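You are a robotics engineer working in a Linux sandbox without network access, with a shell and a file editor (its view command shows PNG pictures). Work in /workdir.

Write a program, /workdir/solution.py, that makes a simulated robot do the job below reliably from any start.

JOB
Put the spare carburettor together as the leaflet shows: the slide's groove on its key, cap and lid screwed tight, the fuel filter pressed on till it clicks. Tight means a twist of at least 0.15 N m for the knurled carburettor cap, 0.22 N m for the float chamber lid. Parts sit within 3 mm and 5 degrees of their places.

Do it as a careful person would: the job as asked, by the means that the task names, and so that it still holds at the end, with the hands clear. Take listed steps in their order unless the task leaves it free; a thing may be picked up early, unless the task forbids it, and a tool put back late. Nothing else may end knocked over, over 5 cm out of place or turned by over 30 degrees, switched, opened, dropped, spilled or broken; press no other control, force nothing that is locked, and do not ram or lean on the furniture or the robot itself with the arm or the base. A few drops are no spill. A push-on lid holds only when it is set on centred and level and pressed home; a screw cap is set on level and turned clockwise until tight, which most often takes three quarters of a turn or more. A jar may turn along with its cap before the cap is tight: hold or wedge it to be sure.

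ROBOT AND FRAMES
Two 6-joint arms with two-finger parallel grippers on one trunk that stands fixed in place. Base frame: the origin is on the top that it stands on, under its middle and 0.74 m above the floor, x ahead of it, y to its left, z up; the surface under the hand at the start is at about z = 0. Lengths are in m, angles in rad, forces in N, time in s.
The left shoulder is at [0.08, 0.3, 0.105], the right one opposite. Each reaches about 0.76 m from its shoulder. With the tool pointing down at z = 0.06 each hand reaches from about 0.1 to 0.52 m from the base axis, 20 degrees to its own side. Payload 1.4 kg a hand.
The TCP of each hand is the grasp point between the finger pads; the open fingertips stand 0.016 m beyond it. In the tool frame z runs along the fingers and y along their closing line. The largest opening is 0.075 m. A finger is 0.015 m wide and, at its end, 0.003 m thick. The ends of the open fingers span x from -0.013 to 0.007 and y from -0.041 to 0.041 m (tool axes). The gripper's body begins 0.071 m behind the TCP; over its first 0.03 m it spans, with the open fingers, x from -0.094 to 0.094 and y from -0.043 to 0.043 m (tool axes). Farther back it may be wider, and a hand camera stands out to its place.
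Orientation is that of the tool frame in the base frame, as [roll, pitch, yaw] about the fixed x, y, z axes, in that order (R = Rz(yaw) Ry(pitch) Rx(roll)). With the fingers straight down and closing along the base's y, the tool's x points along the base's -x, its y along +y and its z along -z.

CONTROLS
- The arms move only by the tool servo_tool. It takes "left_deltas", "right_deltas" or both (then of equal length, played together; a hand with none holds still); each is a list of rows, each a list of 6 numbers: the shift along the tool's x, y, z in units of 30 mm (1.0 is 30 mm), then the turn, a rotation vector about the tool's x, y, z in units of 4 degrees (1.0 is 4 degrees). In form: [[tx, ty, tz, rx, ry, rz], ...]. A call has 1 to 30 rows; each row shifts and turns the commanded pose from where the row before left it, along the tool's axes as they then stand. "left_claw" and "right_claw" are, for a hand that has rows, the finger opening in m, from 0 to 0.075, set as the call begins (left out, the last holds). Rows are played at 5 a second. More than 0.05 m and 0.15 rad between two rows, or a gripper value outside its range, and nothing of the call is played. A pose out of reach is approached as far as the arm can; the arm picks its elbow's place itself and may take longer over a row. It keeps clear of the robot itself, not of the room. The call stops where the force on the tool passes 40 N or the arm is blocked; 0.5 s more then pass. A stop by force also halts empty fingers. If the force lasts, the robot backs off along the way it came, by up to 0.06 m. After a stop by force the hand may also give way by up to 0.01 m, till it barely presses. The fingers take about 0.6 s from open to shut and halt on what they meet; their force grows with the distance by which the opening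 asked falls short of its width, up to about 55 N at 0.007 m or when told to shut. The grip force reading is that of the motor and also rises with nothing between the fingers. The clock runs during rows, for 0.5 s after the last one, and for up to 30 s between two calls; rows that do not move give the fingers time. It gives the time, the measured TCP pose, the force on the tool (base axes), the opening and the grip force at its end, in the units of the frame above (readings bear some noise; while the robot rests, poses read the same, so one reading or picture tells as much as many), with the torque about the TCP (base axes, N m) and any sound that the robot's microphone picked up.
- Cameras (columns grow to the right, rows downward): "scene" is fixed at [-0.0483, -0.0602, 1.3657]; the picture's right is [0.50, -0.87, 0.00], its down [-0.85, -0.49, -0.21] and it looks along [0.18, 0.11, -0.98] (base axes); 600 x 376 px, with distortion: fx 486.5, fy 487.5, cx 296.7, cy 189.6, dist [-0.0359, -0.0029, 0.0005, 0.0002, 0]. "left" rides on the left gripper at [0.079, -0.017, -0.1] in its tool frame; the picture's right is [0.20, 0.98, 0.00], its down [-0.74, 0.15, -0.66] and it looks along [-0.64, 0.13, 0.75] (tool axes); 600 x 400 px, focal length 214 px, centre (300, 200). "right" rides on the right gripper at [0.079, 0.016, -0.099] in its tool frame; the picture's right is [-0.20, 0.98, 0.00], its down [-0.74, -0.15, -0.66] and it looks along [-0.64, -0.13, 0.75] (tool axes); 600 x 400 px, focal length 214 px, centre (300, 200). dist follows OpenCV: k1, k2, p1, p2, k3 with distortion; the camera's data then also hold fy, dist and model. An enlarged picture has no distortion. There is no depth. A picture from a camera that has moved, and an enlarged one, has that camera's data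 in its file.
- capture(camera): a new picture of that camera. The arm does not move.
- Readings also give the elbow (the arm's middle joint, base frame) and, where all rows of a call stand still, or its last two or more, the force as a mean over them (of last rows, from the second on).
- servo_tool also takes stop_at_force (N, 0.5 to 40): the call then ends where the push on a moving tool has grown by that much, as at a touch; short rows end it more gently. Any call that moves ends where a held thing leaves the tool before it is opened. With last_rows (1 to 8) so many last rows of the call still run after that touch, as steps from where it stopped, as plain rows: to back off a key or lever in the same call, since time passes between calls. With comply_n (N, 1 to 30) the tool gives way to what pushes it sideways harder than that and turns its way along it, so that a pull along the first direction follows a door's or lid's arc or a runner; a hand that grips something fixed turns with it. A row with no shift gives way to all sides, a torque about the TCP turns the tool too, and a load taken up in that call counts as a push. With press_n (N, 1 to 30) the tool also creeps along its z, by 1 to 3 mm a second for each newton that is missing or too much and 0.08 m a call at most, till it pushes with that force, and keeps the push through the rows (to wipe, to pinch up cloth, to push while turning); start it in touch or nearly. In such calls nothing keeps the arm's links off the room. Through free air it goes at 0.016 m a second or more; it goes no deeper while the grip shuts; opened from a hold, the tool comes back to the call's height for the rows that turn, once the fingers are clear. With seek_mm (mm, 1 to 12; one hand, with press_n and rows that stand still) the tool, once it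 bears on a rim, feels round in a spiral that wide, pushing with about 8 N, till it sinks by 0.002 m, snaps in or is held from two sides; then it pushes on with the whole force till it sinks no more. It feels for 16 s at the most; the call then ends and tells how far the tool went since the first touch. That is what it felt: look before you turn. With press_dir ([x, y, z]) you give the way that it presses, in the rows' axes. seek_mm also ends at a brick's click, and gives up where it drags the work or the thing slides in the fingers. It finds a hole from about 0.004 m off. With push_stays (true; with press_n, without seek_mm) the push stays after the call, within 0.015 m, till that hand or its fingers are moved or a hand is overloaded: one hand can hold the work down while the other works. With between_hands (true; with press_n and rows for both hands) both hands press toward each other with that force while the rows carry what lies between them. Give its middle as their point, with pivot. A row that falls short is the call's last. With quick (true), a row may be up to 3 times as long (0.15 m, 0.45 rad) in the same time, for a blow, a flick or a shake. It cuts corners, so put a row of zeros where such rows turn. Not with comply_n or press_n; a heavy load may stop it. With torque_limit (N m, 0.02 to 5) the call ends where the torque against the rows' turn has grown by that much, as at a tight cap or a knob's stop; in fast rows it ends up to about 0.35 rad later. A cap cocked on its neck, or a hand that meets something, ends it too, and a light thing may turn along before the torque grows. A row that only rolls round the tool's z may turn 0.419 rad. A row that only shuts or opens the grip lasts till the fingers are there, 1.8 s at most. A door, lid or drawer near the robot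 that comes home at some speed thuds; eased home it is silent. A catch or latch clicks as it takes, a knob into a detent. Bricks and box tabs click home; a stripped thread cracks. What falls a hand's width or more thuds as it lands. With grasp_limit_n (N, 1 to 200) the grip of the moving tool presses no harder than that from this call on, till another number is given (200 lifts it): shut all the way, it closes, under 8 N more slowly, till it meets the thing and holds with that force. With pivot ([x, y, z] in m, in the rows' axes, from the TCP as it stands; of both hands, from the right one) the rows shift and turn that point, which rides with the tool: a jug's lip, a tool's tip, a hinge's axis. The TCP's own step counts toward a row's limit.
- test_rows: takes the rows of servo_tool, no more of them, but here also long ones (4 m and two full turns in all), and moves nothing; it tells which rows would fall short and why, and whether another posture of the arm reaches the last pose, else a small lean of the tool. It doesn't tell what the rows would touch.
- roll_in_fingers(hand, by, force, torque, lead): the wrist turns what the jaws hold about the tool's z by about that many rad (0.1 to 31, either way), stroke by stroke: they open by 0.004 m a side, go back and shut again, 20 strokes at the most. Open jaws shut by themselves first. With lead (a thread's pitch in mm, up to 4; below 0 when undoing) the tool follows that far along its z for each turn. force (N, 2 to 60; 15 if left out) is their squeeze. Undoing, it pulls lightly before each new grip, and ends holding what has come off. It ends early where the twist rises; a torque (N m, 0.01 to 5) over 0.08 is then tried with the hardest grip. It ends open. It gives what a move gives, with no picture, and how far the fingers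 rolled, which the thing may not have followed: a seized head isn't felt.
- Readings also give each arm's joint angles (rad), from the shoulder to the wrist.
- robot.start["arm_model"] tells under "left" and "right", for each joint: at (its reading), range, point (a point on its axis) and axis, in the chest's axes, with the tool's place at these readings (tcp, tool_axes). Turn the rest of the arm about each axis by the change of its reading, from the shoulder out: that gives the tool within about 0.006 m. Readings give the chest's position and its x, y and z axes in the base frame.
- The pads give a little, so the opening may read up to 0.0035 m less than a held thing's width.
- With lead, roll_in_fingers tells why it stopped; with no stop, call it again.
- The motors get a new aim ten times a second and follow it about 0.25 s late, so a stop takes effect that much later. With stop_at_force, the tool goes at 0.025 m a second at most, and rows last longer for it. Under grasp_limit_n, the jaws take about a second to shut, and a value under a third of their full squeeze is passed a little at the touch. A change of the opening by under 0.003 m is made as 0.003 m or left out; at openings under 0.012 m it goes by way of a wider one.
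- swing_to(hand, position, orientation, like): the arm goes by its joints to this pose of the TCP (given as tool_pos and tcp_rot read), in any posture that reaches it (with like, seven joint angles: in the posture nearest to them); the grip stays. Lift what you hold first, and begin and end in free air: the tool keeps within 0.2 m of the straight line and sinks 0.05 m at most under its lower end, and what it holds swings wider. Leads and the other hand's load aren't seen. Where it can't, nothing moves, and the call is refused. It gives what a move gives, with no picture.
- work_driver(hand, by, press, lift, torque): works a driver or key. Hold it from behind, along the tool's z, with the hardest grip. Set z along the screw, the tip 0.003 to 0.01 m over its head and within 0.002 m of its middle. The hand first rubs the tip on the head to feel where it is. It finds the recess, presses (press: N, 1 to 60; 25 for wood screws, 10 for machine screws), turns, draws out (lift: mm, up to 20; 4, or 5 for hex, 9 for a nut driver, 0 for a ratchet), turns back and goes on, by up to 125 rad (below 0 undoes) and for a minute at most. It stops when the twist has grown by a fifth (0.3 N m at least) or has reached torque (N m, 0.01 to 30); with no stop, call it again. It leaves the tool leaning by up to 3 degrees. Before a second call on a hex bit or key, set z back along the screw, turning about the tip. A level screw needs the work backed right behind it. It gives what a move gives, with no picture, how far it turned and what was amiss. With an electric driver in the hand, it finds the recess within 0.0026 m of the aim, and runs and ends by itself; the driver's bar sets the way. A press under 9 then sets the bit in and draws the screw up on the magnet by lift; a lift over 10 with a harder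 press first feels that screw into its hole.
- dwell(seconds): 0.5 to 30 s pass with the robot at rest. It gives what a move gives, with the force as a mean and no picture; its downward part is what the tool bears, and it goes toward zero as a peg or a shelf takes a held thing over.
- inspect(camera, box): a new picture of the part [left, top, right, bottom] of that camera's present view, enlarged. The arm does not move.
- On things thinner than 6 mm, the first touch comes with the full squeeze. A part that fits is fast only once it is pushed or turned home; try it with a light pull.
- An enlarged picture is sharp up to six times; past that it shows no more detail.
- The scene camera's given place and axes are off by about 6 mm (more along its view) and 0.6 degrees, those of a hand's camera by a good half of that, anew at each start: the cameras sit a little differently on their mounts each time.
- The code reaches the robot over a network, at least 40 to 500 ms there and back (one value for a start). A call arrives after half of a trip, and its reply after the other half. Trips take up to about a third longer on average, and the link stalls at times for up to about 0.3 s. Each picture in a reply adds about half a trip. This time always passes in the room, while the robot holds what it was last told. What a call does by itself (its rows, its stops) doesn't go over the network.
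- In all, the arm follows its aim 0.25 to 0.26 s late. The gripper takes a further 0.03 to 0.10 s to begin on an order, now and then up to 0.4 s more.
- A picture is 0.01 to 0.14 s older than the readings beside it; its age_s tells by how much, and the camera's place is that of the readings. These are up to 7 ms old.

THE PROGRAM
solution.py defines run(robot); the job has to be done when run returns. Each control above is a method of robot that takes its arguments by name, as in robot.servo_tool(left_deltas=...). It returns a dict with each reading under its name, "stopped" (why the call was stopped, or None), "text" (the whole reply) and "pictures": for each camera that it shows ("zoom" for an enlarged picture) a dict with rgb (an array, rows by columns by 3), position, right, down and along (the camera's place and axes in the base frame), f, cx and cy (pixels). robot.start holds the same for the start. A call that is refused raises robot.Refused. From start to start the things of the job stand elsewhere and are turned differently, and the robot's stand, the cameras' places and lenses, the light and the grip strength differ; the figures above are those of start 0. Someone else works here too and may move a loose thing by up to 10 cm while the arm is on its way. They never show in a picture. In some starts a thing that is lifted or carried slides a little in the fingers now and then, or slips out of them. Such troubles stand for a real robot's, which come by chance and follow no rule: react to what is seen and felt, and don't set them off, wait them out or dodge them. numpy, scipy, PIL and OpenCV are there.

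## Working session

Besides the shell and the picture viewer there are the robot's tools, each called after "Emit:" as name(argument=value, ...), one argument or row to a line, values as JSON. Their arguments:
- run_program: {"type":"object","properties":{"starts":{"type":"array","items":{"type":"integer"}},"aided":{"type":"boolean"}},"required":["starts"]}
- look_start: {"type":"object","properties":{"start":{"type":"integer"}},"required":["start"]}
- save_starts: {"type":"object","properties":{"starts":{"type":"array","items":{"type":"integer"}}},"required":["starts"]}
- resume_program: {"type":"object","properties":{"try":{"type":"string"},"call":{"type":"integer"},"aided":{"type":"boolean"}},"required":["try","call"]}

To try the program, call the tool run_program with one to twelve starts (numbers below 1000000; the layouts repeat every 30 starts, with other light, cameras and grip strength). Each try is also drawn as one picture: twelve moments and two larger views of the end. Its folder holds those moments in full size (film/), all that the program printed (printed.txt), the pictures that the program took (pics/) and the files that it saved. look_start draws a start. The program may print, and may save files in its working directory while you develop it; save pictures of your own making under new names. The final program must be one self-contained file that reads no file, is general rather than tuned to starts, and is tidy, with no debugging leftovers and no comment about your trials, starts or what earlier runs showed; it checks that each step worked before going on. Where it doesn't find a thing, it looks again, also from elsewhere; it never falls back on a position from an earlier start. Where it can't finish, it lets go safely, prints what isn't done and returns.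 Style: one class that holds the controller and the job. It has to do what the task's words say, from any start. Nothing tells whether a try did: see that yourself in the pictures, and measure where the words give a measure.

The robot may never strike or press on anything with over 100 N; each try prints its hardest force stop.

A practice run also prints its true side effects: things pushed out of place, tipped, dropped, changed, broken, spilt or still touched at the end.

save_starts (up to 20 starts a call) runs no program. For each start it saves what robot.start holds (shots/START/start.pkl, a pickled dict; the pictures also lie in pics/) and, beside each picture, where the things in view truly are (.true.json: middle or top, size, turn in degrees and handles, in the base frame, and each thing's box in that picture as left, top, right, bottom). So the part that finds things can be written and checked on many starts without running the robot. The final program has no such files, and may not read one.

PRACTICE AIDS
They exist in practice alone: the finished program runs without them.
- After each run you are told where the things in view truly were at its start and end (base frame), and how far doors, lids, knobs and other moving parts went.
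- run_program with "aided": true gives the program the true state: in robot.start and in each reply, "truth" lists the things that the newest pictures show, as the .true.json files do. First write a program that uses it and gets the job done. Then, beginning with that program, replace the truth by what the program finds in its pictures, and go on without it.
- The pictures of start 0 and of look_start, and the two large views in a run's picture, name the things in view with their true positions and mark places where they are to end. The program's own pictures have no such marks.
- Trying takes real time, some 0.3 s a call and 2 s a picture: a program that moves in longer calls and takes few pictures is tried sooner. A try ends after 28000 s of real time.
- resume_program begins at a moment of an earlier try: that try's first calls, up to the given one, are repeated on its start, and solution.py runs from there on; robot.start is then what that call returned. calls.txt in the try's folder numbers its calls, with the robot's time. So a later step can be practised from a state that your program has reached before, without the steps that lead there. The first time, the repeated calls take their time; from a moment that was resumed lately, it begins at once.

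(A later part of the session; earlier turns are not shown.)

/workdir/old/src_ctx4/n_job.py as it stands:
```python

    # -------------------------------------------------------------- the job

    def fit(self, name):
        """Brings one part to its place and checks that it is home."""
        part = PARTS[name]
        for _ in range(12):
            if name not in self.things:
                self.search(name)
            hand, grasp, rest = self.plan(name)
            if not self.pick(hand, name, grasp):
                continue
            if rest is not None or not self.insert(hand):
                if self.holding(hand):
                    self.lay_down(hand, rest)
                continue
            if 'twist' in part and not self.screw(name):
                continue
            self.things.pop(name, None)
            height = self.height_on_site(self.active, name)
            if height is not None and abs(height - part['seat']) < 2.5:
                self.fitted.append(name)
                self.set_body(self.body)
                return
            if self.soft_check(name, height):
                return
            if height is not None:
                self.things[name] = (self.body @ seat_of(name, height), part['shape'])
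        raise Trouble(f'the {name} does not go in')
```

```bash
cd /workdir; cat src/a_geo.py src/k_core.py
```

```text
"""Puts the spare carburettor together with two arms and their hand cameras.

Lengths are in mm and angles in rad; poses are 4 x 4 matrices and may be stacked.
"""
import cv2
import numpy as np
from scipy.spatial import ConvexHull
from scipy.spatial.transform import Rotation

PI = np.pi
DEG = PI / 180
X, Y, Z = np.eye(3)
inv = np.linalg.inv
norm = np.linalg.norm


# ------------------------------------------------------------------ poses

def pose(p=(0, 0, 0), R=np.eye(3)):
    p, R = np.asarray(p, float), np.asarray(R, float)
    T = np.zeros(np.broadcast_shapes(p.shape[:-1], R.shape[:-2]) + (4, 4))
    T[..., :3, :3], T[..., :3, 3], T[..., 3, 3] = R, p, 1
    return T


def shift(x=0, y=0, z=0):
    return pose(np.stack(np.broadcast_arrays(x, y, z), -1))


def turn(axis, angle):
    """Pose turned about one of the axes X, Y, Z."""
    K = np.cross(np.eye(3), axis)
    angle = np.asarray(angle, float)[..., None, None]
    return pose(R=np.eye(3) + np.sin(angle) * K + (1 - np.cos(angle)) * (K @ K))


def from_six(v):
    """Pose of a shift and a rotation vector."""
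    v = np.asarray(v, float)
    R = Rotation.from_rotvec(v[..., 3:].reshape(-1, 3).copy()).as_matrix()
    return pose(v[..., :3], R.reshape(v.shape[:-1] + (3, 3)))


def to_six(T):
    w = Rotation.from_matrix(T[..., :3, :3].reshape(-1, 3, 3)).as_rotvec()
    return np.concatenate([T[..., :3, 3], w.reshape(T.shape[:-2] + (3,))], -1)


def place(T, P):
    """The points P, given in the frame T, in the frame that T is given in."""
    return np.asarray(P, float) @ np.swapaxes(T[..., :3, :3], -1, -2) + T[..., None, :3, 3]


def wrap(angle):
    return (angle + PI) % (2 * PI) - PI


def unit(v):
    return v / (norm(v, axis=-1, keepdims=True) + 1e-12)


def ring(radius, z, n=24):
    a = (np.arange(n) + 0.5) * 2 * PI / n
    return np.c_[radius * np.cos(a), radius * np.sin(a), np.full(n, z)]


def tilt_of(T):
    return np.arccos(np.clip(T[..., 2, 2], -1, 1))


def between(A, B, n):
    """n poses on the straight way from A to B, ending at B."""
    return A @ from_six(np.outer(np.arange(1, n + 1) / n, to_six(inv(A) @ B)))


def grid(*axes):
    return [a.ravel() for a in np.meshgrid(*axes, indexing='ij')]


# ------------------------------------------------------------------ arm model

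JOINT_AXES = (Z, Y, Y, Y, Z, X)
TOOL_AXES = np.array([[0., 0, 1], [0, 1, 0], [-1, 0, 0]])
DOWN = turn(Y, PI)

# Expected size of the errors of an arm: a small pose before each joint and behind the
# last one, then the parts of each joint's error that go with the sine and the cosine.
ERROR_SIZE = np.array([[20, 20, 1.5, .012, .012, .04]]
                      + [[.25, .25, .25, *(.0012 + .03 * axis)] for axis in JOINT_AXES[1:]]
                      + [[.6, .6, .6, .003, .003, .003]] + [[.002] * 6] * 2)


def build_arm(model, chest):
    """Link lengths and joint limits from the robot's own description."""
    joints = [0, 1, 3, 4, 5, 6]
    P = 1000 * (np.array(model['point'])[joints] + chest)
    axes = np.array(model['axis'])[joints]
    tool = from_six(to_six(pose(1000 * (np.array(model['tcp']) + chest),
                                np.array(model['tool_axes']).T)))
    wrist = P[5] + axes[5] * ((P[4] - P[5]) @ axes[5])
    links = [np.r_[P[0, :2], P[1, 2]], norm((P[1] - P[0])[:2]) * X]
    links += [norm(a - b) * X for a, b in ((P[2], P[1]), (P[3], P[2]), (wrist, P[3]))] + [0 * X]
    tip = pose(TOOL_AXES @ tool[:3, :3].T @ (tool[:3, 3] - wrist), TOOL_AXES)
    arm = dict(links=np.array(links), tip=tip, errors=np.zeros(ERROR_SIZE.shape))
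    q = angles_of(arm, tool)
    moved = to_six(tool_at(arm, q + 0.01 * np.eye(6)) @ inv(tool_at(arm, q)))[:, 3:]
    signs = np.sign((moved * axes).sum(1))[:, None]
    play = np.array(model['range'])[joints] - np.array(model['at'])[joints, None]
    arm['limits'] = np.sort(q[:, None] + signs * play)
    return arm


def tool_at(arm, q, errors=None):
    """Tool pose at the joint angles q: as read, or with the errors as it truly is."""
    T = np.eye(4)
    if errors is not None:
        q = q + errors[..., 7, :] * np.sin(q) + errors[..., 8, :] * np.cos(q)
        flaws = from_six(errors[..., :7, :])
    for k, axis in enumerate(JOINT_AXES):
        T = T @ pose(arm['links'][k])
        if errors is not None:
            T = T @ flaws[..., k, :, :]
        T = T @ turn(axis, q[..., k])
    return T @ arm['tip'] if errors is None else T @ flaws[..., 6, :, :] @ arm['tip']


def angles_of(arm, T):
    """Joint angles at which the tool reads T; a pose too far off gives a straight elbow."""
    base, (offset, upper, fore, drop) = arm['links'][0], arm['links'][1:5, 0]
    wrist = T @ inv(arm['tip'])
    w = wrist[..., :3, 3] - base
    swing = np.arctan2(w[..., 1], w[..., 0])
    R = (turn(Z, -swing) @ wrist)[..., :3, :3]
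    pitch = wrap(np.arctan2(-R[..., 2, 0], R[..., 0, 0]) - 1) + 1
    out = np.hypot(w[..., 0], w[..., 1]) - offset - drop * np.cos(pitch)
    down = -w[..., 2] - drop * np.sin(pitch)
    elbow = np.arccos(np.clip((out ** 2 + down ** 2 - upper ** 2 - fore ** 2)
                              / (2 * upper * fore), -1, 1))
    lift = np.arctan2(down, out) - np.arctan2(fore * np.sin(elbow), upper + fore * np.cos(elbow))
    return np.stack([swing, lift, elbow, pitch - lift - elbow,
                     np.arcsin(np.clip(R[..., 1, 0], -1, 1)),
                     np.arctan2(-R[..., 1, 2], R[..., 1, 1])], -1)


def solve(arm, T):
    """Joint readings at which the tool truly is at T."""
    want = angles_of(arm, T)
    q = want
    for _ in range(3):
        q = q + wrap(want - angles_of(arm, tool_at(arm, q, arm['errors'])))
    return q


def joint_room(arm, q):
    return np.minimum(q - arm['limits'][:, 0], arm['limits'][:, 1] - q).min(-1)


def fit_errors(arm, sightings):
    """The arm's errors that best explain where the camera was seen to be.

    A sighting holds the joint angles, the seen thing's pose in the tool frame, its pose in
    the world, and the expected error of the six numbers.
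    """
    q, seen, known, spread = (np.array(part) for part in zip(*sightings))
    x = (arm['errors'] / ERROR_SIZE).ravel()
    probes = np.r_[np.zeros((1, x.size)), 0.01 * np.eye(x.size)]
    for _ in range(4):
        errors = (x + probes).reshape(-1, 1, *ERROR_SIZE.shape) * ERROR_SIZE
        miss = to_six(inv(known) @ tool_at(arm, q, errors) @ seen) / spread
        weight = (1 + (miss[0] ** 2).mean(1, keepdims=True) / 4) ** -0.5
        miss = (miss * weight).reshape(len(probes), -1)
        A = (miss[1:] - miss[0]) / 0.01
        x = x - np.linalg.solve(A @ A.T + np.eye(x.size), A @ miss[0] + x)
    return x.reshape(ERROR_SIZE.shape) * ERROR_SIZE


class Trouble(Exception):
    """Something that keeps the job from going on."""


class Assembler:
    """The controller of both arms, what they know of the table, and the job."""

    HANDS = {'left': 1, 'right': -1}

    def __init__(self, robot):
        self.robot, self.state = robot, robot.start
        self.arms = {}
        for hand in self.HANDS:
            arm = build_arm(robot.start['arm_model'][hand], robot.start['chest position'])
            picture = robot.start['pictures'][hand]
            camera = pose(1000 * np.array(picture['position']),
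                          np.array([picture[k] for k in ('right', 'down', 'along')]).T)
            arm.update(mount=from_six(to_six(inv(self.reading(hand)) @ camera)),
                       aim=self.reading(hand), sightings=[], load=None)
            self.arms[hand] = arm
        self.body, self.fitted, self.active, self.last_seen = None, [], None, {}
        self.things = {'leaflet': (shift(385, 40), join((shift(0, -150), LEAFLET), (shift(0, 150), LEAFLET)))}

    # -------------------------------------------------------------- readings

    def reading(self, hand):
        return pose(1000 * np.array(self.state[hand + '_tool_pos']),
                    Rotation.from_euler('xyz', self.state[hand + '_tcp_rot']).as_matrix())

    def angles(self, hand):
        return angles_of(self.arms[hand], self.reading(hand))

    def tool(self, hand):
        """Where the tool truly is, as far as the arm's errors are known."""
        return tool_at(self.arms[hand], self.angles(hand), self.arms[hand]['errors'])

    def gap(self, hand):
        return 1000 * self.state[hand + '_finger_gap']

    # -------------------------------------------------------------- moving

    def play(self, hand, way, wait=1, gap=None, **options):
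        """Sends the tool through the poses, given as read; False if it didn't get through."""
        arm = self.arms[hand]
        way = np.concatenate([[arm['aim']], np.reshape(way, (-1, 4, 4))])
        way = np.concatenate([way] + [way[-1:]] * wait)
        rows = (to_six(inv(way[:-1]) @ way[1:]) / np.repeat([30, 4 * DEG], 3)).round(5).tolist()
        if gap is not None:
            options[hand + '_claw'] = float(np.clip(gap, 0, 75)) / 1000
        for first in range(0, len(rows), 30):
            self.state = self.robot.servo_tool(**{hand + '_deltas': rows[first:first + 30]}, **options)
            if self.state['stopped'] or 'out of reach' in self.state['text']:
                arm['aim'] = self.reading(hand)
                return False
        arm['aim'] = way[-1]
        return True

    def follow(self, hand, way, **options):
        """Takes the tool through the true poses."""
        arm = self.arms[hand]
        return self.play(hand, tool_at(arm, solve(arm, way)), **options)

    def line(self, hand, goal, step=15.0, **options):
        """Takes the tool straight to the true pose, by that many mm a row."""
        self.arms[hand]['aim'] = self.reading(hand)
        here = self.tool(hand)
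        move = to_six(inv(here) @ goal)
        n = int(max(norm(move[:3]), 200 * norm(move[3:])) / step) + 1
        return self.follow(hand, between(here, goal, n), **options)

    def set_gap(self, hand, gap, **options):
        self.play(hand, [], wait=4, gap=gap, **options)

    def obstacles(self, hand, without=()):
        """What this hand has to keep clear of, but the table and its own arm; the other arm is parked."""
        pieces = [item for name, item in self.things.items() if name not in without]
        pieces.append((shift(), shape(tubes=[(0, 45, 0, 1200)])))
        for other, arm in self.arms.items():
            pieces.append((shift(*arm['links'][0, :2]), shape(tubes=[(0, 55, 0, 140)])))
            if other != hand:
                q = self.parked(other)
                P = np.vstack([place(tool_at(arm, q, arm['errors']), gripper_points(75)), *self.upper_arm(other, q)])
                ways = unit(corners((-1, 0, 1), (-1, 0, 1), (-1, 0, 1)))
                pieces.append((shift(), shape(hulls=[P[(P @ ways.T).argmax(0)] + 25 * ways])))
        return join(*pieces)

    def upper_arm(self, hand, q):
        base, offset, upper = self.arms[hand]['links'][:3]
        shoulder = pose(base) @ turn(Z, q[..., 0]) @ pose(offset)
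        return shoulder[..., :3, 3], (shoulder @ turn(Y, q[..., 1]) @ pose(upper))[..., :3, 3]

    def room(self, hand, q, points, solid, floor=0.0):
        """Clearance of these points of the tool at each set of joint angles."""
        arm = self.arms[hand]
        P = place(tool_at(arm, q, arm['errors']), points)
        shoulder, elbow = (joint[..., None, :] for joint in self.upper_arm(hand, q))
        along = np.clip(((P - shoulder) * (elbow - shoulder)).sum(-1) / arm['links'][2, 0] ** 2, 0, 1)
        own = norm(P - shoulder - along[..., None] * (elbow - shoulder), axis=-1).min(-1) - 38
        return np.minimum(np.minimum(own, P[..., 2].min(-1) - floor), clearance(solid, P))

    def carried_points(self, hand):
        points, load = gripper_points(self.gap(hand)), self.arms[hand]['load']
        return points if load is None else np.vstack([points, place(load['grip'], load['points'])])

    def travel(self, hand, goal):
        """Goes to the joint angles through free air, high over whatever may stand on the table."""
        arm, start = self.arms[hand], self.angles(hand)
        points, solid = self.carried_points(hand), self.obstacles(hand)
        lifts = np.zeros((5, 6))
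        lifts[:, 1:4] = (0, 0, 0), (-.15, 0, 0), (-.3, 0, 0), (-.5, .3, .1), (-.7, .3, .2)
        low, high = arm['limits'][:, 0] + 0.03, arm['limits'][:, 1] - 0.03
        ways = []
        for i, j in zip(*grid(range(5), range(5))):
            stops = [start] + [np.clip(q + lifts[k], low, high) for q, k in ((start, i), (goal, j)) if k]
            ways.append(np.vstack([np.linspace(a, b, int(norm((b - a) / (.05, .05, .06, .1, .1, .13))) + 2)[1:]
                                   for a, b in chain(stops + [goal])]))
        best, best_cost = None, np.inf
        for way in sorted(ways, key=len):
            if len(way) >= best_cost:
                break
            room = self.room(hand, way, points, solid)
            height = place(tool_at(arm, way, arm['errors']), points)[..., 2].min(-1)
            cost = len(way) + (np.maximum(25 - room, 0) ** 2).sum() / 20 + np.maximum(65 - height, 0).sum() / 4
            if room.min() > min(3, room[0] - 0.5, room[-1] - 0.5) and cost < best_cost:
                best, best_cost = way, cost
        arm['aim'] = self.reading(hand)
        return best is not None and self.play(hand, tool_at(arm, best), wait=2)

    def parked(self, hand):
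        arm = self.arms[hand]
        return solve(arm, shift(*arm['links'][0, :2]) @ turn(Z, 0.3 * self.HANDS[hand])
                     @ shift(250, 0, 200) @ turn(Y, -0.3) @ DOWN)

    def park(self, hand):
        for _ in range(3):
            if np.abs(self.angles(hand) - self.parked(hand)).max() < 0.1 or self.travel(hand, self.parked(hand)):
                return
            self.line(hand, shift(z=20) @ self.tool(hand), 5)
        raise Trouble(f'the {hand} arm finds no way back')

    def make_way(self, hand):
        """Parks the other arm."""
        self.active = hand
        self.park('right' if hand == 'left' else 'left')

    def feasible(self, hand, goals, gap, least, floor=0.0, without=(), slack=0.04):
        """Joint angles for the tool poses, and which of them can be taken with that clearance."""
        q = solve(self.arms[hand], goals)
        good = joint_room(self.arms[hand], q) > slack
        good[good] = self.room(hand, q[good], gripper_points(gap), self.obstacles(hand, without), floor) > least
        return q, good

    # -------------------------------------------------------------- seeing

    def view(self, hand, points=None, margin=0.0, box=None):
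        """A picture of the hand's camera, enlarged to the points if any are given."""
        arm = self.arms[hand]
        camera = self.tool(hand) @ arm['mount']
        if points is not None:
            whole = self.robot.start['pictures'][hand]
            uv = project(dict(camera=camera, f=whole['f'], centre=np.array([300, 200])), points)
            margin *= whole['f'] / norm(points.mean(0) - camera[:3, 3])
            half = np.clip(((np.ptp(uv, axis=0) / 2 + margin) / (3, 2)).max(), 17, 100)
            half = round(half) * np.array([3, 2])
            middle = np.clip(((uv.min(0) + uv.max(0)) / 2).round(), half, (600, 400) - half)
            box = np.r_[middle - half, middle + half]
        if box is None:
            picture = self.robot.capture(camera=hand)['pictures'][hand]
        else:
            picture = self.robot.inspect(camera=hand, box=[int(b) for b in box])['pictures']['zoom']
        return make_view(picture, camera, join((self.tool(hand), gripper_cover(self.gap(hand)))))

    def find_mount(self, hand):
        """Corrects the camera's place on the hand by the fingers' outlines at three openings."""
        arm = self.arms[hand]
        views, edges = [], []
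        for gap, box in ((74, (195, 135, 405, 275)), (35, (237, 140, 363, 224)), (6, (246, 140, 354, 212))):
            self.set_gap(hand, gap)
            views.append(dict(self.view(hand, box=box), camera=arm['mount'], cover=shape()))
            edges.append(finger_edges(self.gap(hand)))
        guesses = [shift(x * 0.75, y, x * 0.65) for x, y in zip(*grid((-5, 0, 5), (-4, 0, 4)))]
        fits = [fit_edges(views, edges, T, (2, 1.5, 1, .6, .4, .3), (4, 4, 4, .004, .004, .004)) for T in guesses]
        T, score = max(fits, key=lambda fit: fit[1])
        arm['mount'] = inv(T) @ arm['mount']
        return score

    def note_sighting(self, hand, seen, known):
        """Adds a sighting of a thing whose pose is known, and fits the arm's errors anew."""
        arm = self.arms[hand]
        seen = inv(self.tool(hand)) @ seen
        spread = np.repeat([0.3, 0.0014], 3) * max(1, norm(seen[:3, 3] - arm['mount'][:3, 3]) / 180) ** 2
        arm['sightings'].append((self.angles(hand), seen, known, spread))
        arm['errors'] = fit_errors(arm, arm['sightings'])

    def framed(self, hand, tools, points, border):
        """From which of the tool poses the camera has all the points in its picture."""
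        Q = place(inv(tools @ self.arms[hand]['mount']), points)
        uv = Q[..., :2] / np.maximum(Q[..., 2:], 1) * self.robot.start['pictures'][hand]['f']
        behind_fingers = uv[..., 1] > np.abs(uv[..., 0]) - 20 - border
        return ((np.abs(uv) < np.array([300, 200]) - border).all(-1) & ~behind_fingers).all(-1)

    def set_body(self, T):
        """Takes note of where the body stands, with the parts that are in it so far."""
        self.body = shift(*T[:2, 3]) @ turn(Z, np.arctan2(T[1, 0], T[0, 0]))
        self.things['body'] = (self.body, join((shift(), BODY), *((seat_of(n), PARTS[n]['shape']) for n in self.fitted)))

    def sight_body(self, hand, guess):
        """Finds the body by its colours, then by its edges; gives the best guess of its pose."""
        sightings = len(self.arms[hand]['sightings'])
        view = self.view(hand, place(guess, np.vstack([PLATE, (0, 30, 94)])), 10 if sightings > 2 else 40)
        starts, pixels = [guess] if sightings else [], plate_pixels(view, guess[:3, 3])
        if pixels is not None:
            rough = [guess]
            if self.body is None:
                middle, size, angle = cv2.minAreaRect(np.float32(ground(view, pixels, 9)[:, :2]))
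                yaw = angle * DEG + PI / 2 * (size[0] > size[1])
                rough = [shift(*middle) @ turn(Z, yaw + half) for half in (0, PI)]
                guess = shift(*middle)
            starts += [fit_edges([mask_view(view, pixels)], PLATE_RIM, T, (30, 20, 12, 8, 5, 3, 2),
                                 (10, 10, 10, .02, .02, .1), 4)[0] for T in rough]
        fits = [fit_edges([view], BODY, start, (3, 2.5, 2, 1.5, 1, 1, .6, .5, .4)) for start in starts]
        T, score = max(fits, key=lambda fit: fit[1], default=(guess, 0.0))
        self.debug('body', view, BODY, T, score, to_six(inv(guess) @ T) * [1, 1, 1, 57, 57, 57], np.array([f[1] for f in fits]))
        if score < 0.48:
            return guess
        if self.body is None:
            self.set_body(T)
            self.things['walls'] = (self.body, WALLS)
        self.note_sighting(hand, T @ shift(z=60), self.body @ shift(z=60))
        return self.body

    def calibrate(self, hand):
        """Learns the arm's errors by looking at the carburettor body from many postures."""
        arm = self.arms[hand]
        guess = shift(215, 25) if self.body is None else self.body
        yaw, lean, side, back, height = grid(np.arange(-180, 180, 15) * DEG, np.arange(-20, 31, 10) * DEG,
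                                             np.array([-20, 0, 20]) * DEG, (0, 30, 60), (90, 130, 170))
        tried = np.zeros((0, 6))
        while len(arm['sightings']) < 9 and len(tried) < 18:
            bearing = np.arctan2(*(guess[:3, 3] - arm['links'][0])[1::-1])
            goals = (shift(*guess[:2, 3], 40) @ turn(Z, bearing + yaw) @ turn(Y, -lean) @ turn(X, side)
                     @ shift(-back, 0, height) @ DOWN)
            fresh = len(arm['sightings']) < 3
            keep = self.framed(hand, goals, place(guess, np.vstack([PLATE, (0, 30, 75)])), 18 if fresh else 4)
            q, good = self.feasible(hand, goals[keep], 0, 25, 90 if self.body is not None else 125, slack=0.06)
            novelty = norm((q[:, None] - tried) * (1, 2, 2, 2, 1.5, 0.7), axis=2).min(1, initial=9)
            if not arm['sightings']:
                novelty = np.minimum(novelty, 0.5) + (height / 300 - np.abs(side) - 0.3 * np.abs(yaw))[keep]
            if not good.any():
                break
            tried = np.vstack([tried, q[np.where(good, novelty, -np.inf).argmax()]])
            if self.travel(hand, tried[-1]):
                guess = self.sight_body(hand, guess)
        if len(arm['sightings']) < 4:
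            raise Trouble(f'the {hand} camera does not find the carburettor body')

    def look_at(self, hand, point, reach, floor, way=0.0):
        """Takes the camera to where it has the point before the fingers, about reach mm off.

        way: how far the view should come from the side rather than from the arm's base.
        """
        yaw, lean, far = grid(np.arange(-180, 180, 15) * DEG, np.arange(-10, 46, 5) * DEG, (0.8, 1, 1.2))
        bearing = np.arctan2(*(point - self.arms[hand]['links'][0])[1::-1])
        goals = pose(point) @ turn(Z, bearing + yaw) @ turn(Y, -lean) @ shift(-5, 0, reach * far) @ DOWN
        q, good = self.feasible(hand, goals, self.gap(hand), 15, floor)
        cost = 0.3 * np.abs(wrap(yaw - way)) + np.abs(lean) + np.abs(far - 1)
        return any(self.travel(hand, q[k]) for k in np.flatnonzero(good)[np.argsort(cost[good])][:3])

    def look_down(self, hand, point):
        """Takes the camera as nearly straight over the point as it can."""
        yaw, lean, back, height = grid(YAWS[::2], np.arange(-20, 21, 10) * DEG, (0, 20, 40, 60), (30, 50))
        goals = pose(point) @ turn(Z, yaw) @ turn(Y, lean) @ shift(back, 0, height) @ DOWN
        q, good = self.feasible(hand, goals, self.gap(hand), 8)
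        good &= self.framed(hand, goals, point + corners((-20, 20), (-20, 20), (0,)), 5)
        eye = unit((goals @ self.arms[hand]['mount'])[:, :3, 3] - point)
        cost = np.maximum(np.arccos(eye[:, 2]), 17 * DEG) + norm(q - self.angles(hand), axis=1) / 20
        return any(self.travel(hand, q[k]) for k in np.flatnonzero(good)[np.argsort(cost[good])][:3])
```

```bash
cd /workdir; cat src/l_find.py src/l_plan.py src/n_job.py
```

```text
    # -------------------------------------------------------------- finding

    def lookout(self, hand, reach, bearing):
        """A point on the table at that distance from the arm's base; the bearing in degrees grows outward."""
        return place(shift(*self.arms[hand]['links'][0, :2]) @ turn(Z, self.HANDS[hand] * bearing * DEG), [reach * X])[0]

    def overlook(self, hand, point, way=0.0):
        """Takes the hand, with shut fingers, high over the point."""
        self.make_way(hand)
        if self.gap(hand) > 3:
            self.set_gap(hand, 0)
        return self.look_at(hand, point, 170, 90, way)

    def find_furniture(self):
        """Finds the two boards with their stands, and the leaflet."""
        views = []
        for lookouts in ((250, -45), (290, 0), (250, 40)), ((380, -40), (380, 15), (170, 0)):
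            for hand in sorted(self.HANDS, key=lambda hand: hand != self.active):
                views += [self.view(hand) for spot in lookouts if self.overlook(hand, self.lookout(hand, *spot))]
            solid = join(self.things['body'], self.things['walls'])
            boards, leaflet = find_boards(views, solid), find_leaflet(views, solid, self.body[0, 3] + 140)
            if leaflet is not None:
                self.things['leaflet'] = (leaflet, LEAFLET)
            self.debug('furniture', None, None, None, len(views), [to_six(T)[[0, 1, 5]] * (1, 1, 57) for T in boards + [leaflet] if T is not None])
            if len(boards) == 2 and leaflet is not None:
                break
        for view in views:
            self.debug('wide', view)
        if len(boards) < 2:
            raise Trouble('the two parts boards are not to be seen')
        for hand, T in zip(self.HANDS, boards):
            self.things[hand + ' board'], self.things[hand + ' stands'] = (T, BOARD), (T, STANDS[hand])

    def flats(self):
        """The tops that a part may rest on: their poses and half sizes."""
        left, right = (self.things[hand + ' board'][0] for hand in self.HANDS)
        return [(left @ shift(z=9), (95, 100)), (right @ shift(z=9), (95, 100)),
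                (right @ WASHER_STAND, (32, 14)), (self.body @ shift(z=12), (61, 81.5))]

    def missing(self):
        return [name for name in PARTS if name not in self.things and name not in self.fitted]

    def middle(self, name):
        return place(self.things[name][0], [PARTS[name]['length'] / 2 * Z])[0]

    def identify(self, hand, spot, names, reach=18):
        """Takes note of the one of these parts that shows at the spot, if any does."""
        view = behind(self.view(hand, spot[None], reach + 30), self.things['body'])
        fits = [(*recognise(view, name, spot, self.flats(), reach), name) for name in names]
        fits = [(T, score, name) for T, score, name in fits if colour_share(view, name, T) > 0.45]
        T, score, name = max(fits, key=lambda fit: fit[1], default=(None, 0.0, None))
        self.debug('spot', view, name and PARTS[name]['shape'], T, score, name, spot, T is not None and tilt_of(T) / DEG)
        if score > 0.46:
            self.things[name] = (oriented(view, T) if name == 'slide' else T, PARTS[name]['shape'])

    def scan(self, hand):
        """Takes note of the missing parts that the camera sees from where it is."""
        view = self.view(hand, box=(90, 0, 510, 280))
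        self.debug('survey', view)
        shown = open_table(view, self.obstacles(hand, ('right stands',)))
        seen = list(place(self.body, np.linspace((-51, -35, 13), (-51, 35, 13), 5)))
        for name in PARTS:
            for spot in spots_of(view, shown, name)[:5] if name in self.missing() and name != 'needle' else ():
                known = seen + [self.middle(other) for other in PARTS if other in self.things]
                if name in self.missing() and norm((np.array(known) - spot)[:, :2], axis=1).min() > 18:
                    seen.append(spot)
                    self.identify(hand, spot, [n for n in BRASS if n not in self.fitted] if name in BRASS else [name])

    def examine(self, name):
        """Looks at the part from above to be sure how it lies; if it isn't there, it is forgotten."""
        spot = self.last_seen[name] = self.middle(name)
        hand = 'left' if spot[1] > self.body[1, 3] else 'right'
        if name == 'needle' and tilt_of(self.things[name][0]) < 0.3:
            return True
        self.make_way(hand)
        self.set_gap(hand, 0)
        if self.look_down(hand, np.r_[spot[:2], 45]) or self.look_at(hand, spot, 90, 55):
            del self.things[name]
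            self.identify(hand, spot, [name])
        return name in self.things

    def search(self, names):
        """Looks over the table until these parts are found, first where they were last seen."""
        for way in (0.0, 0.9, -0.9):
            stops = [(hand, self.lookout(hand, *spot)) for hand in self.HANDS for spot in LOOKOUTS]
            while stops:
                wanted = [name for name in names if name not in self.things]
                if not wanted:
                    return
                name = wanted[0]
                hand = 'left' if PARTS[name]['site'] is TOWER else 'right'
                if name in self.last_seen:
                    stops.sort(key=lambda stop: norm(stop[1] - self.last_seen[name]))
                else:
                    stops.sort(key=lambda stop: stop[0] != hand)
                hand, point = stops.pop(0)
                if self.overlook(hand, point, way):
                    self.scan(hand)
        if any(name not in self.things for name in names):
            raise Trouble(f'the {", ".join(name for name in names if name not in self.things)} is not to be seen')

    # -------------------------------------------------------------- planning

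    def ease(self, hand, name, tools, stages):
        """How easily the tool takes each pose, from 0 to 1; minus infinity where it cannot.

        A stage is a rise, a way back along the fingers, the openings and the clearance needed there.
        """
        arm, solid = self.arms[hand], self.obstacles(hand, (name,))
        merit = np.full(len(tools), 1.0)
        for rise, back, gaps, least in stages:
            some = np.flatnonzero(merit > 0)
            q = solve(arm, shift(z=rise) @ tools[some] @ shift(z=-back))
            merit[some] = np.minimum(merit[some], (joint_room(arm, q) - 0.05) / 0.3)
            q, some = q[merit[some] > 0], some[merit[some] > 0]
            room = self.room(hand, q, np.vstack([gripper_points(gap) for gap in gaps]), solid) - least
            merit[some] = np.minimum(merit[some], np.minimum(room, 0.5 + room / 8))
        return np.where(merit > 0, merit, -np.inf)

    def pick_ease(self, hand, name, tools, margin=8, least=1.2):
        """How easily the part is taken or laid down with these tool poses; an upright tool is best."""
        width = PARTS[name]['width']
        gap = min(75, width + margin)
        stages = (0, 0, (gap, width), least), (0, BACK, (gap,), 3), (LIFT, 0, (gap,), 3)
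        return self.ease(hand, name, tools, stages) - tilt_of(tools @ DOWN)

    def seat_ease(self, hand, name, grasps, least=1.0):
        """How easily the part is put in with these grasps, and the height for letting it go."""
        part = PARTS[name]
        merits = []
        for drop in part['drops']:
            tools = self.body @ seat_of(name, drop) @ grasps
            gaps = (part['width'], part['width'] + 8)
            stages = (0, 0, gaps, least), (max(part['mouth'] + 10 - drop, 22), 0, gaps, 3)
            merits.append(self.ease(hand, name, tools, stages) - tilt_of(tools @ DOWN) - (drop - part['drops'][0]) / 8)
        return np.max(merits, 0), np.array(part['drops'])[np.argmax(merits, 0)]

    def grasp_table(self, name, T=None):
        """The merit of each hand and grasp for the part resting at T, or else for putting it in."""
        grasps = grasps_of(name)
        tools = (self.body if T is None else T) @ grasps
        askew = 0.05 if T is None or tilt_of(T) > 0.7 else np.sin(tilt_of(T)) + 0.05
        some = (-tools[..., 2, 2] > np.cos(66 * DEG)) & (np.abs(tools[..., 2, 1]) < askew)
        table = np.full((2, *some.shape), -np.inf)
        for k, hand in enumerate(self.HANDS):
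            table[k, some] = (self.seat_ease(hand, name, grasps[some])[0] if T is None
                              else self.pick_ease(hand, name, tools[some]))
        return table - DEPTHS / 20

    def free_spots(self, name):
        """A few places on the table or on a board, with room about them and within easy reach."""
        P = corners(np.arange(160, 461, 20), np.arange(-480, 481, 20), (0,))
        boards = [hand + ' board' for hand in self.HANDS if hand + ' board' in self.things]
        room = clearance(self.obstacles(None, (name, *boards)), P[:, None] + 12 * Z)
        for board in boards:
            inside = ((95, 100) - np.abs(place(inv(self.things[board][0]), P)[:, :2])).min(1)
            room = np.minimum(room, np.abs(inside) + 15 * (inside > 0))
            P[inside > 0, 2] = 9
        spots = []
        for arm in self.arms.values():
            merit = np.minimum(room, 70) - np.abs(norm((P - arm['links'][0])[:, :2], axis=1) - 290) / 5 - np.abs(P[:, 1]) / 20
            merit[room < PARTS[name]['radius'] + 25] = -np.inf
            for _ in range(3):
                if merit.max() > -np.inf:
                    spots.append(P[merit.argmax()])
                    merit[norm(P - spots[-1], axis=1) < 90] = -np.inf
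        return spots

    def plan(self, name):
        """The hand and grasp for the part, and where to lay it down if it can't go in from where it is."""
        T, thing = self.things[name]
        upright = tilt_of(T) < 0.7
        keyed = name == 'slide' and upright
        poses = [T if upright else levelled(T)]
        if name == 'spring' and not upright:
            poses.append(levelled(T @ shift(z=PARTS[name]['length']) @ DOWN))
        starts = np.array([self.grasp_table(name, T) for T in poses])

        def spun(table):
            return table if keyed else table.max(-3, keepdims=True)

        final = spun(self.grasp_table(name))
        merit, rest = starts + final, None
        if merit.max() == -np.inf or name == 'slide' and not upright:
            ways = [resting(name, 0, yaw) for yaw in YAWS[::9 if keyed else 36] if name not in ('needle', 'filter')]
            ways += [resting(name, PI / 2, yaw) for yaw in YAWS[::2] if name != 'washer' and not keyed]
            rests = [pose(spot) @ way for spot in self.free_spots(name) for way in ways]
            if not rests:
                raise Trouble(f'there is no room to lay the {name} down')
            tables = np.array([spun(self.grasp_table(name, T)) for T in rests])
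            worth = np.array([(table + final).max() if name != 'slide' or tilt_of(T) < 0.7 else -np.inf
                              for T, table in zip(rests, tables)])
            onward = np.array([((table + tables).reshape(len(rests), -1).max(1) + worth).max() for table in tables])
            worth = np.maximum(worth, onward - 3)
            k = np.argmax([(starts + table).max() for table in tables] + worth)
            merit, rest = starts + tables[k] + worth[k], rests[k]
        if merit.max() == -np.inf:
            raise Trouble(f'no hand can bring the {name} from where it lies')
        start, hand, *grasp = np.unravel_index(merit.argmax(), merit.shape)
        self.debug('plan', None, None, None, name, list(self.HANDS)[hand], np.degrees([YAWS[grasp[0]], LEANS[grasp[1]]]), DEPTHS[grasp[2]], merit.max(), starts[(start, hand, *grasp)], None if rest is None else (rest[:3, 3], rest[:3, 2]))
        self.things[name] = (poses[start], thing)
        return list(self.HANDS)[hand], grasps_of(name)[tuple(grasp)], rest

    # -------------------------------------------------------------- the job

    def prepare(self):
        """Learns both arms' errors and where everything stands."""
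        for hand in self.HANDS:
            self.park(hand)
        for hand in self.HANDS:
            self.make_way(hand)
            self.find_mount(hand)
            self.calibrate(hand)
        self.find_furniture()
        self.things['needle'] = (self.things['left board'][0] @ NEEDLE_STAND, PARTS['needle']['shape'])
        self.things['washer'] = (self.things['right board'][0] @ WASHER_STAND, PARTS['washer']['shape'])
        self.search(list(PARTS)[::-1])

    def fit(self, name):
        """Brings one part to its place and checks that it is home."""
        part = PARTS[name]
        for _ in range(12):
            self.search([name])
            if not self.examine(name):
                continue
            hand, grasp, rest = self.plan(name)
            if not self.pick(hand, name, grasp):
                continue
            if rest is not None or not self.insert(hand):
                if self.holding(hand):
                    self.lay_down(hand, rest)
                continue
            if 'twist' in part and not self.screw(name):
                continue
            self.things.pop(name, None)
            height = self.height_on_site(self.active, name)
            if height is not None and abs(height - part['seat']) < 2.5:
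                self.fitted.append(name)
                self.set_body(self.body)
                return
            if self.soft_check(name, height):
                return
            if height is not None:
                self.things[name] = (self.body @ seat_of(name, height), part['shape'])
        raise Trouble(f'the {name} does not go in')
```

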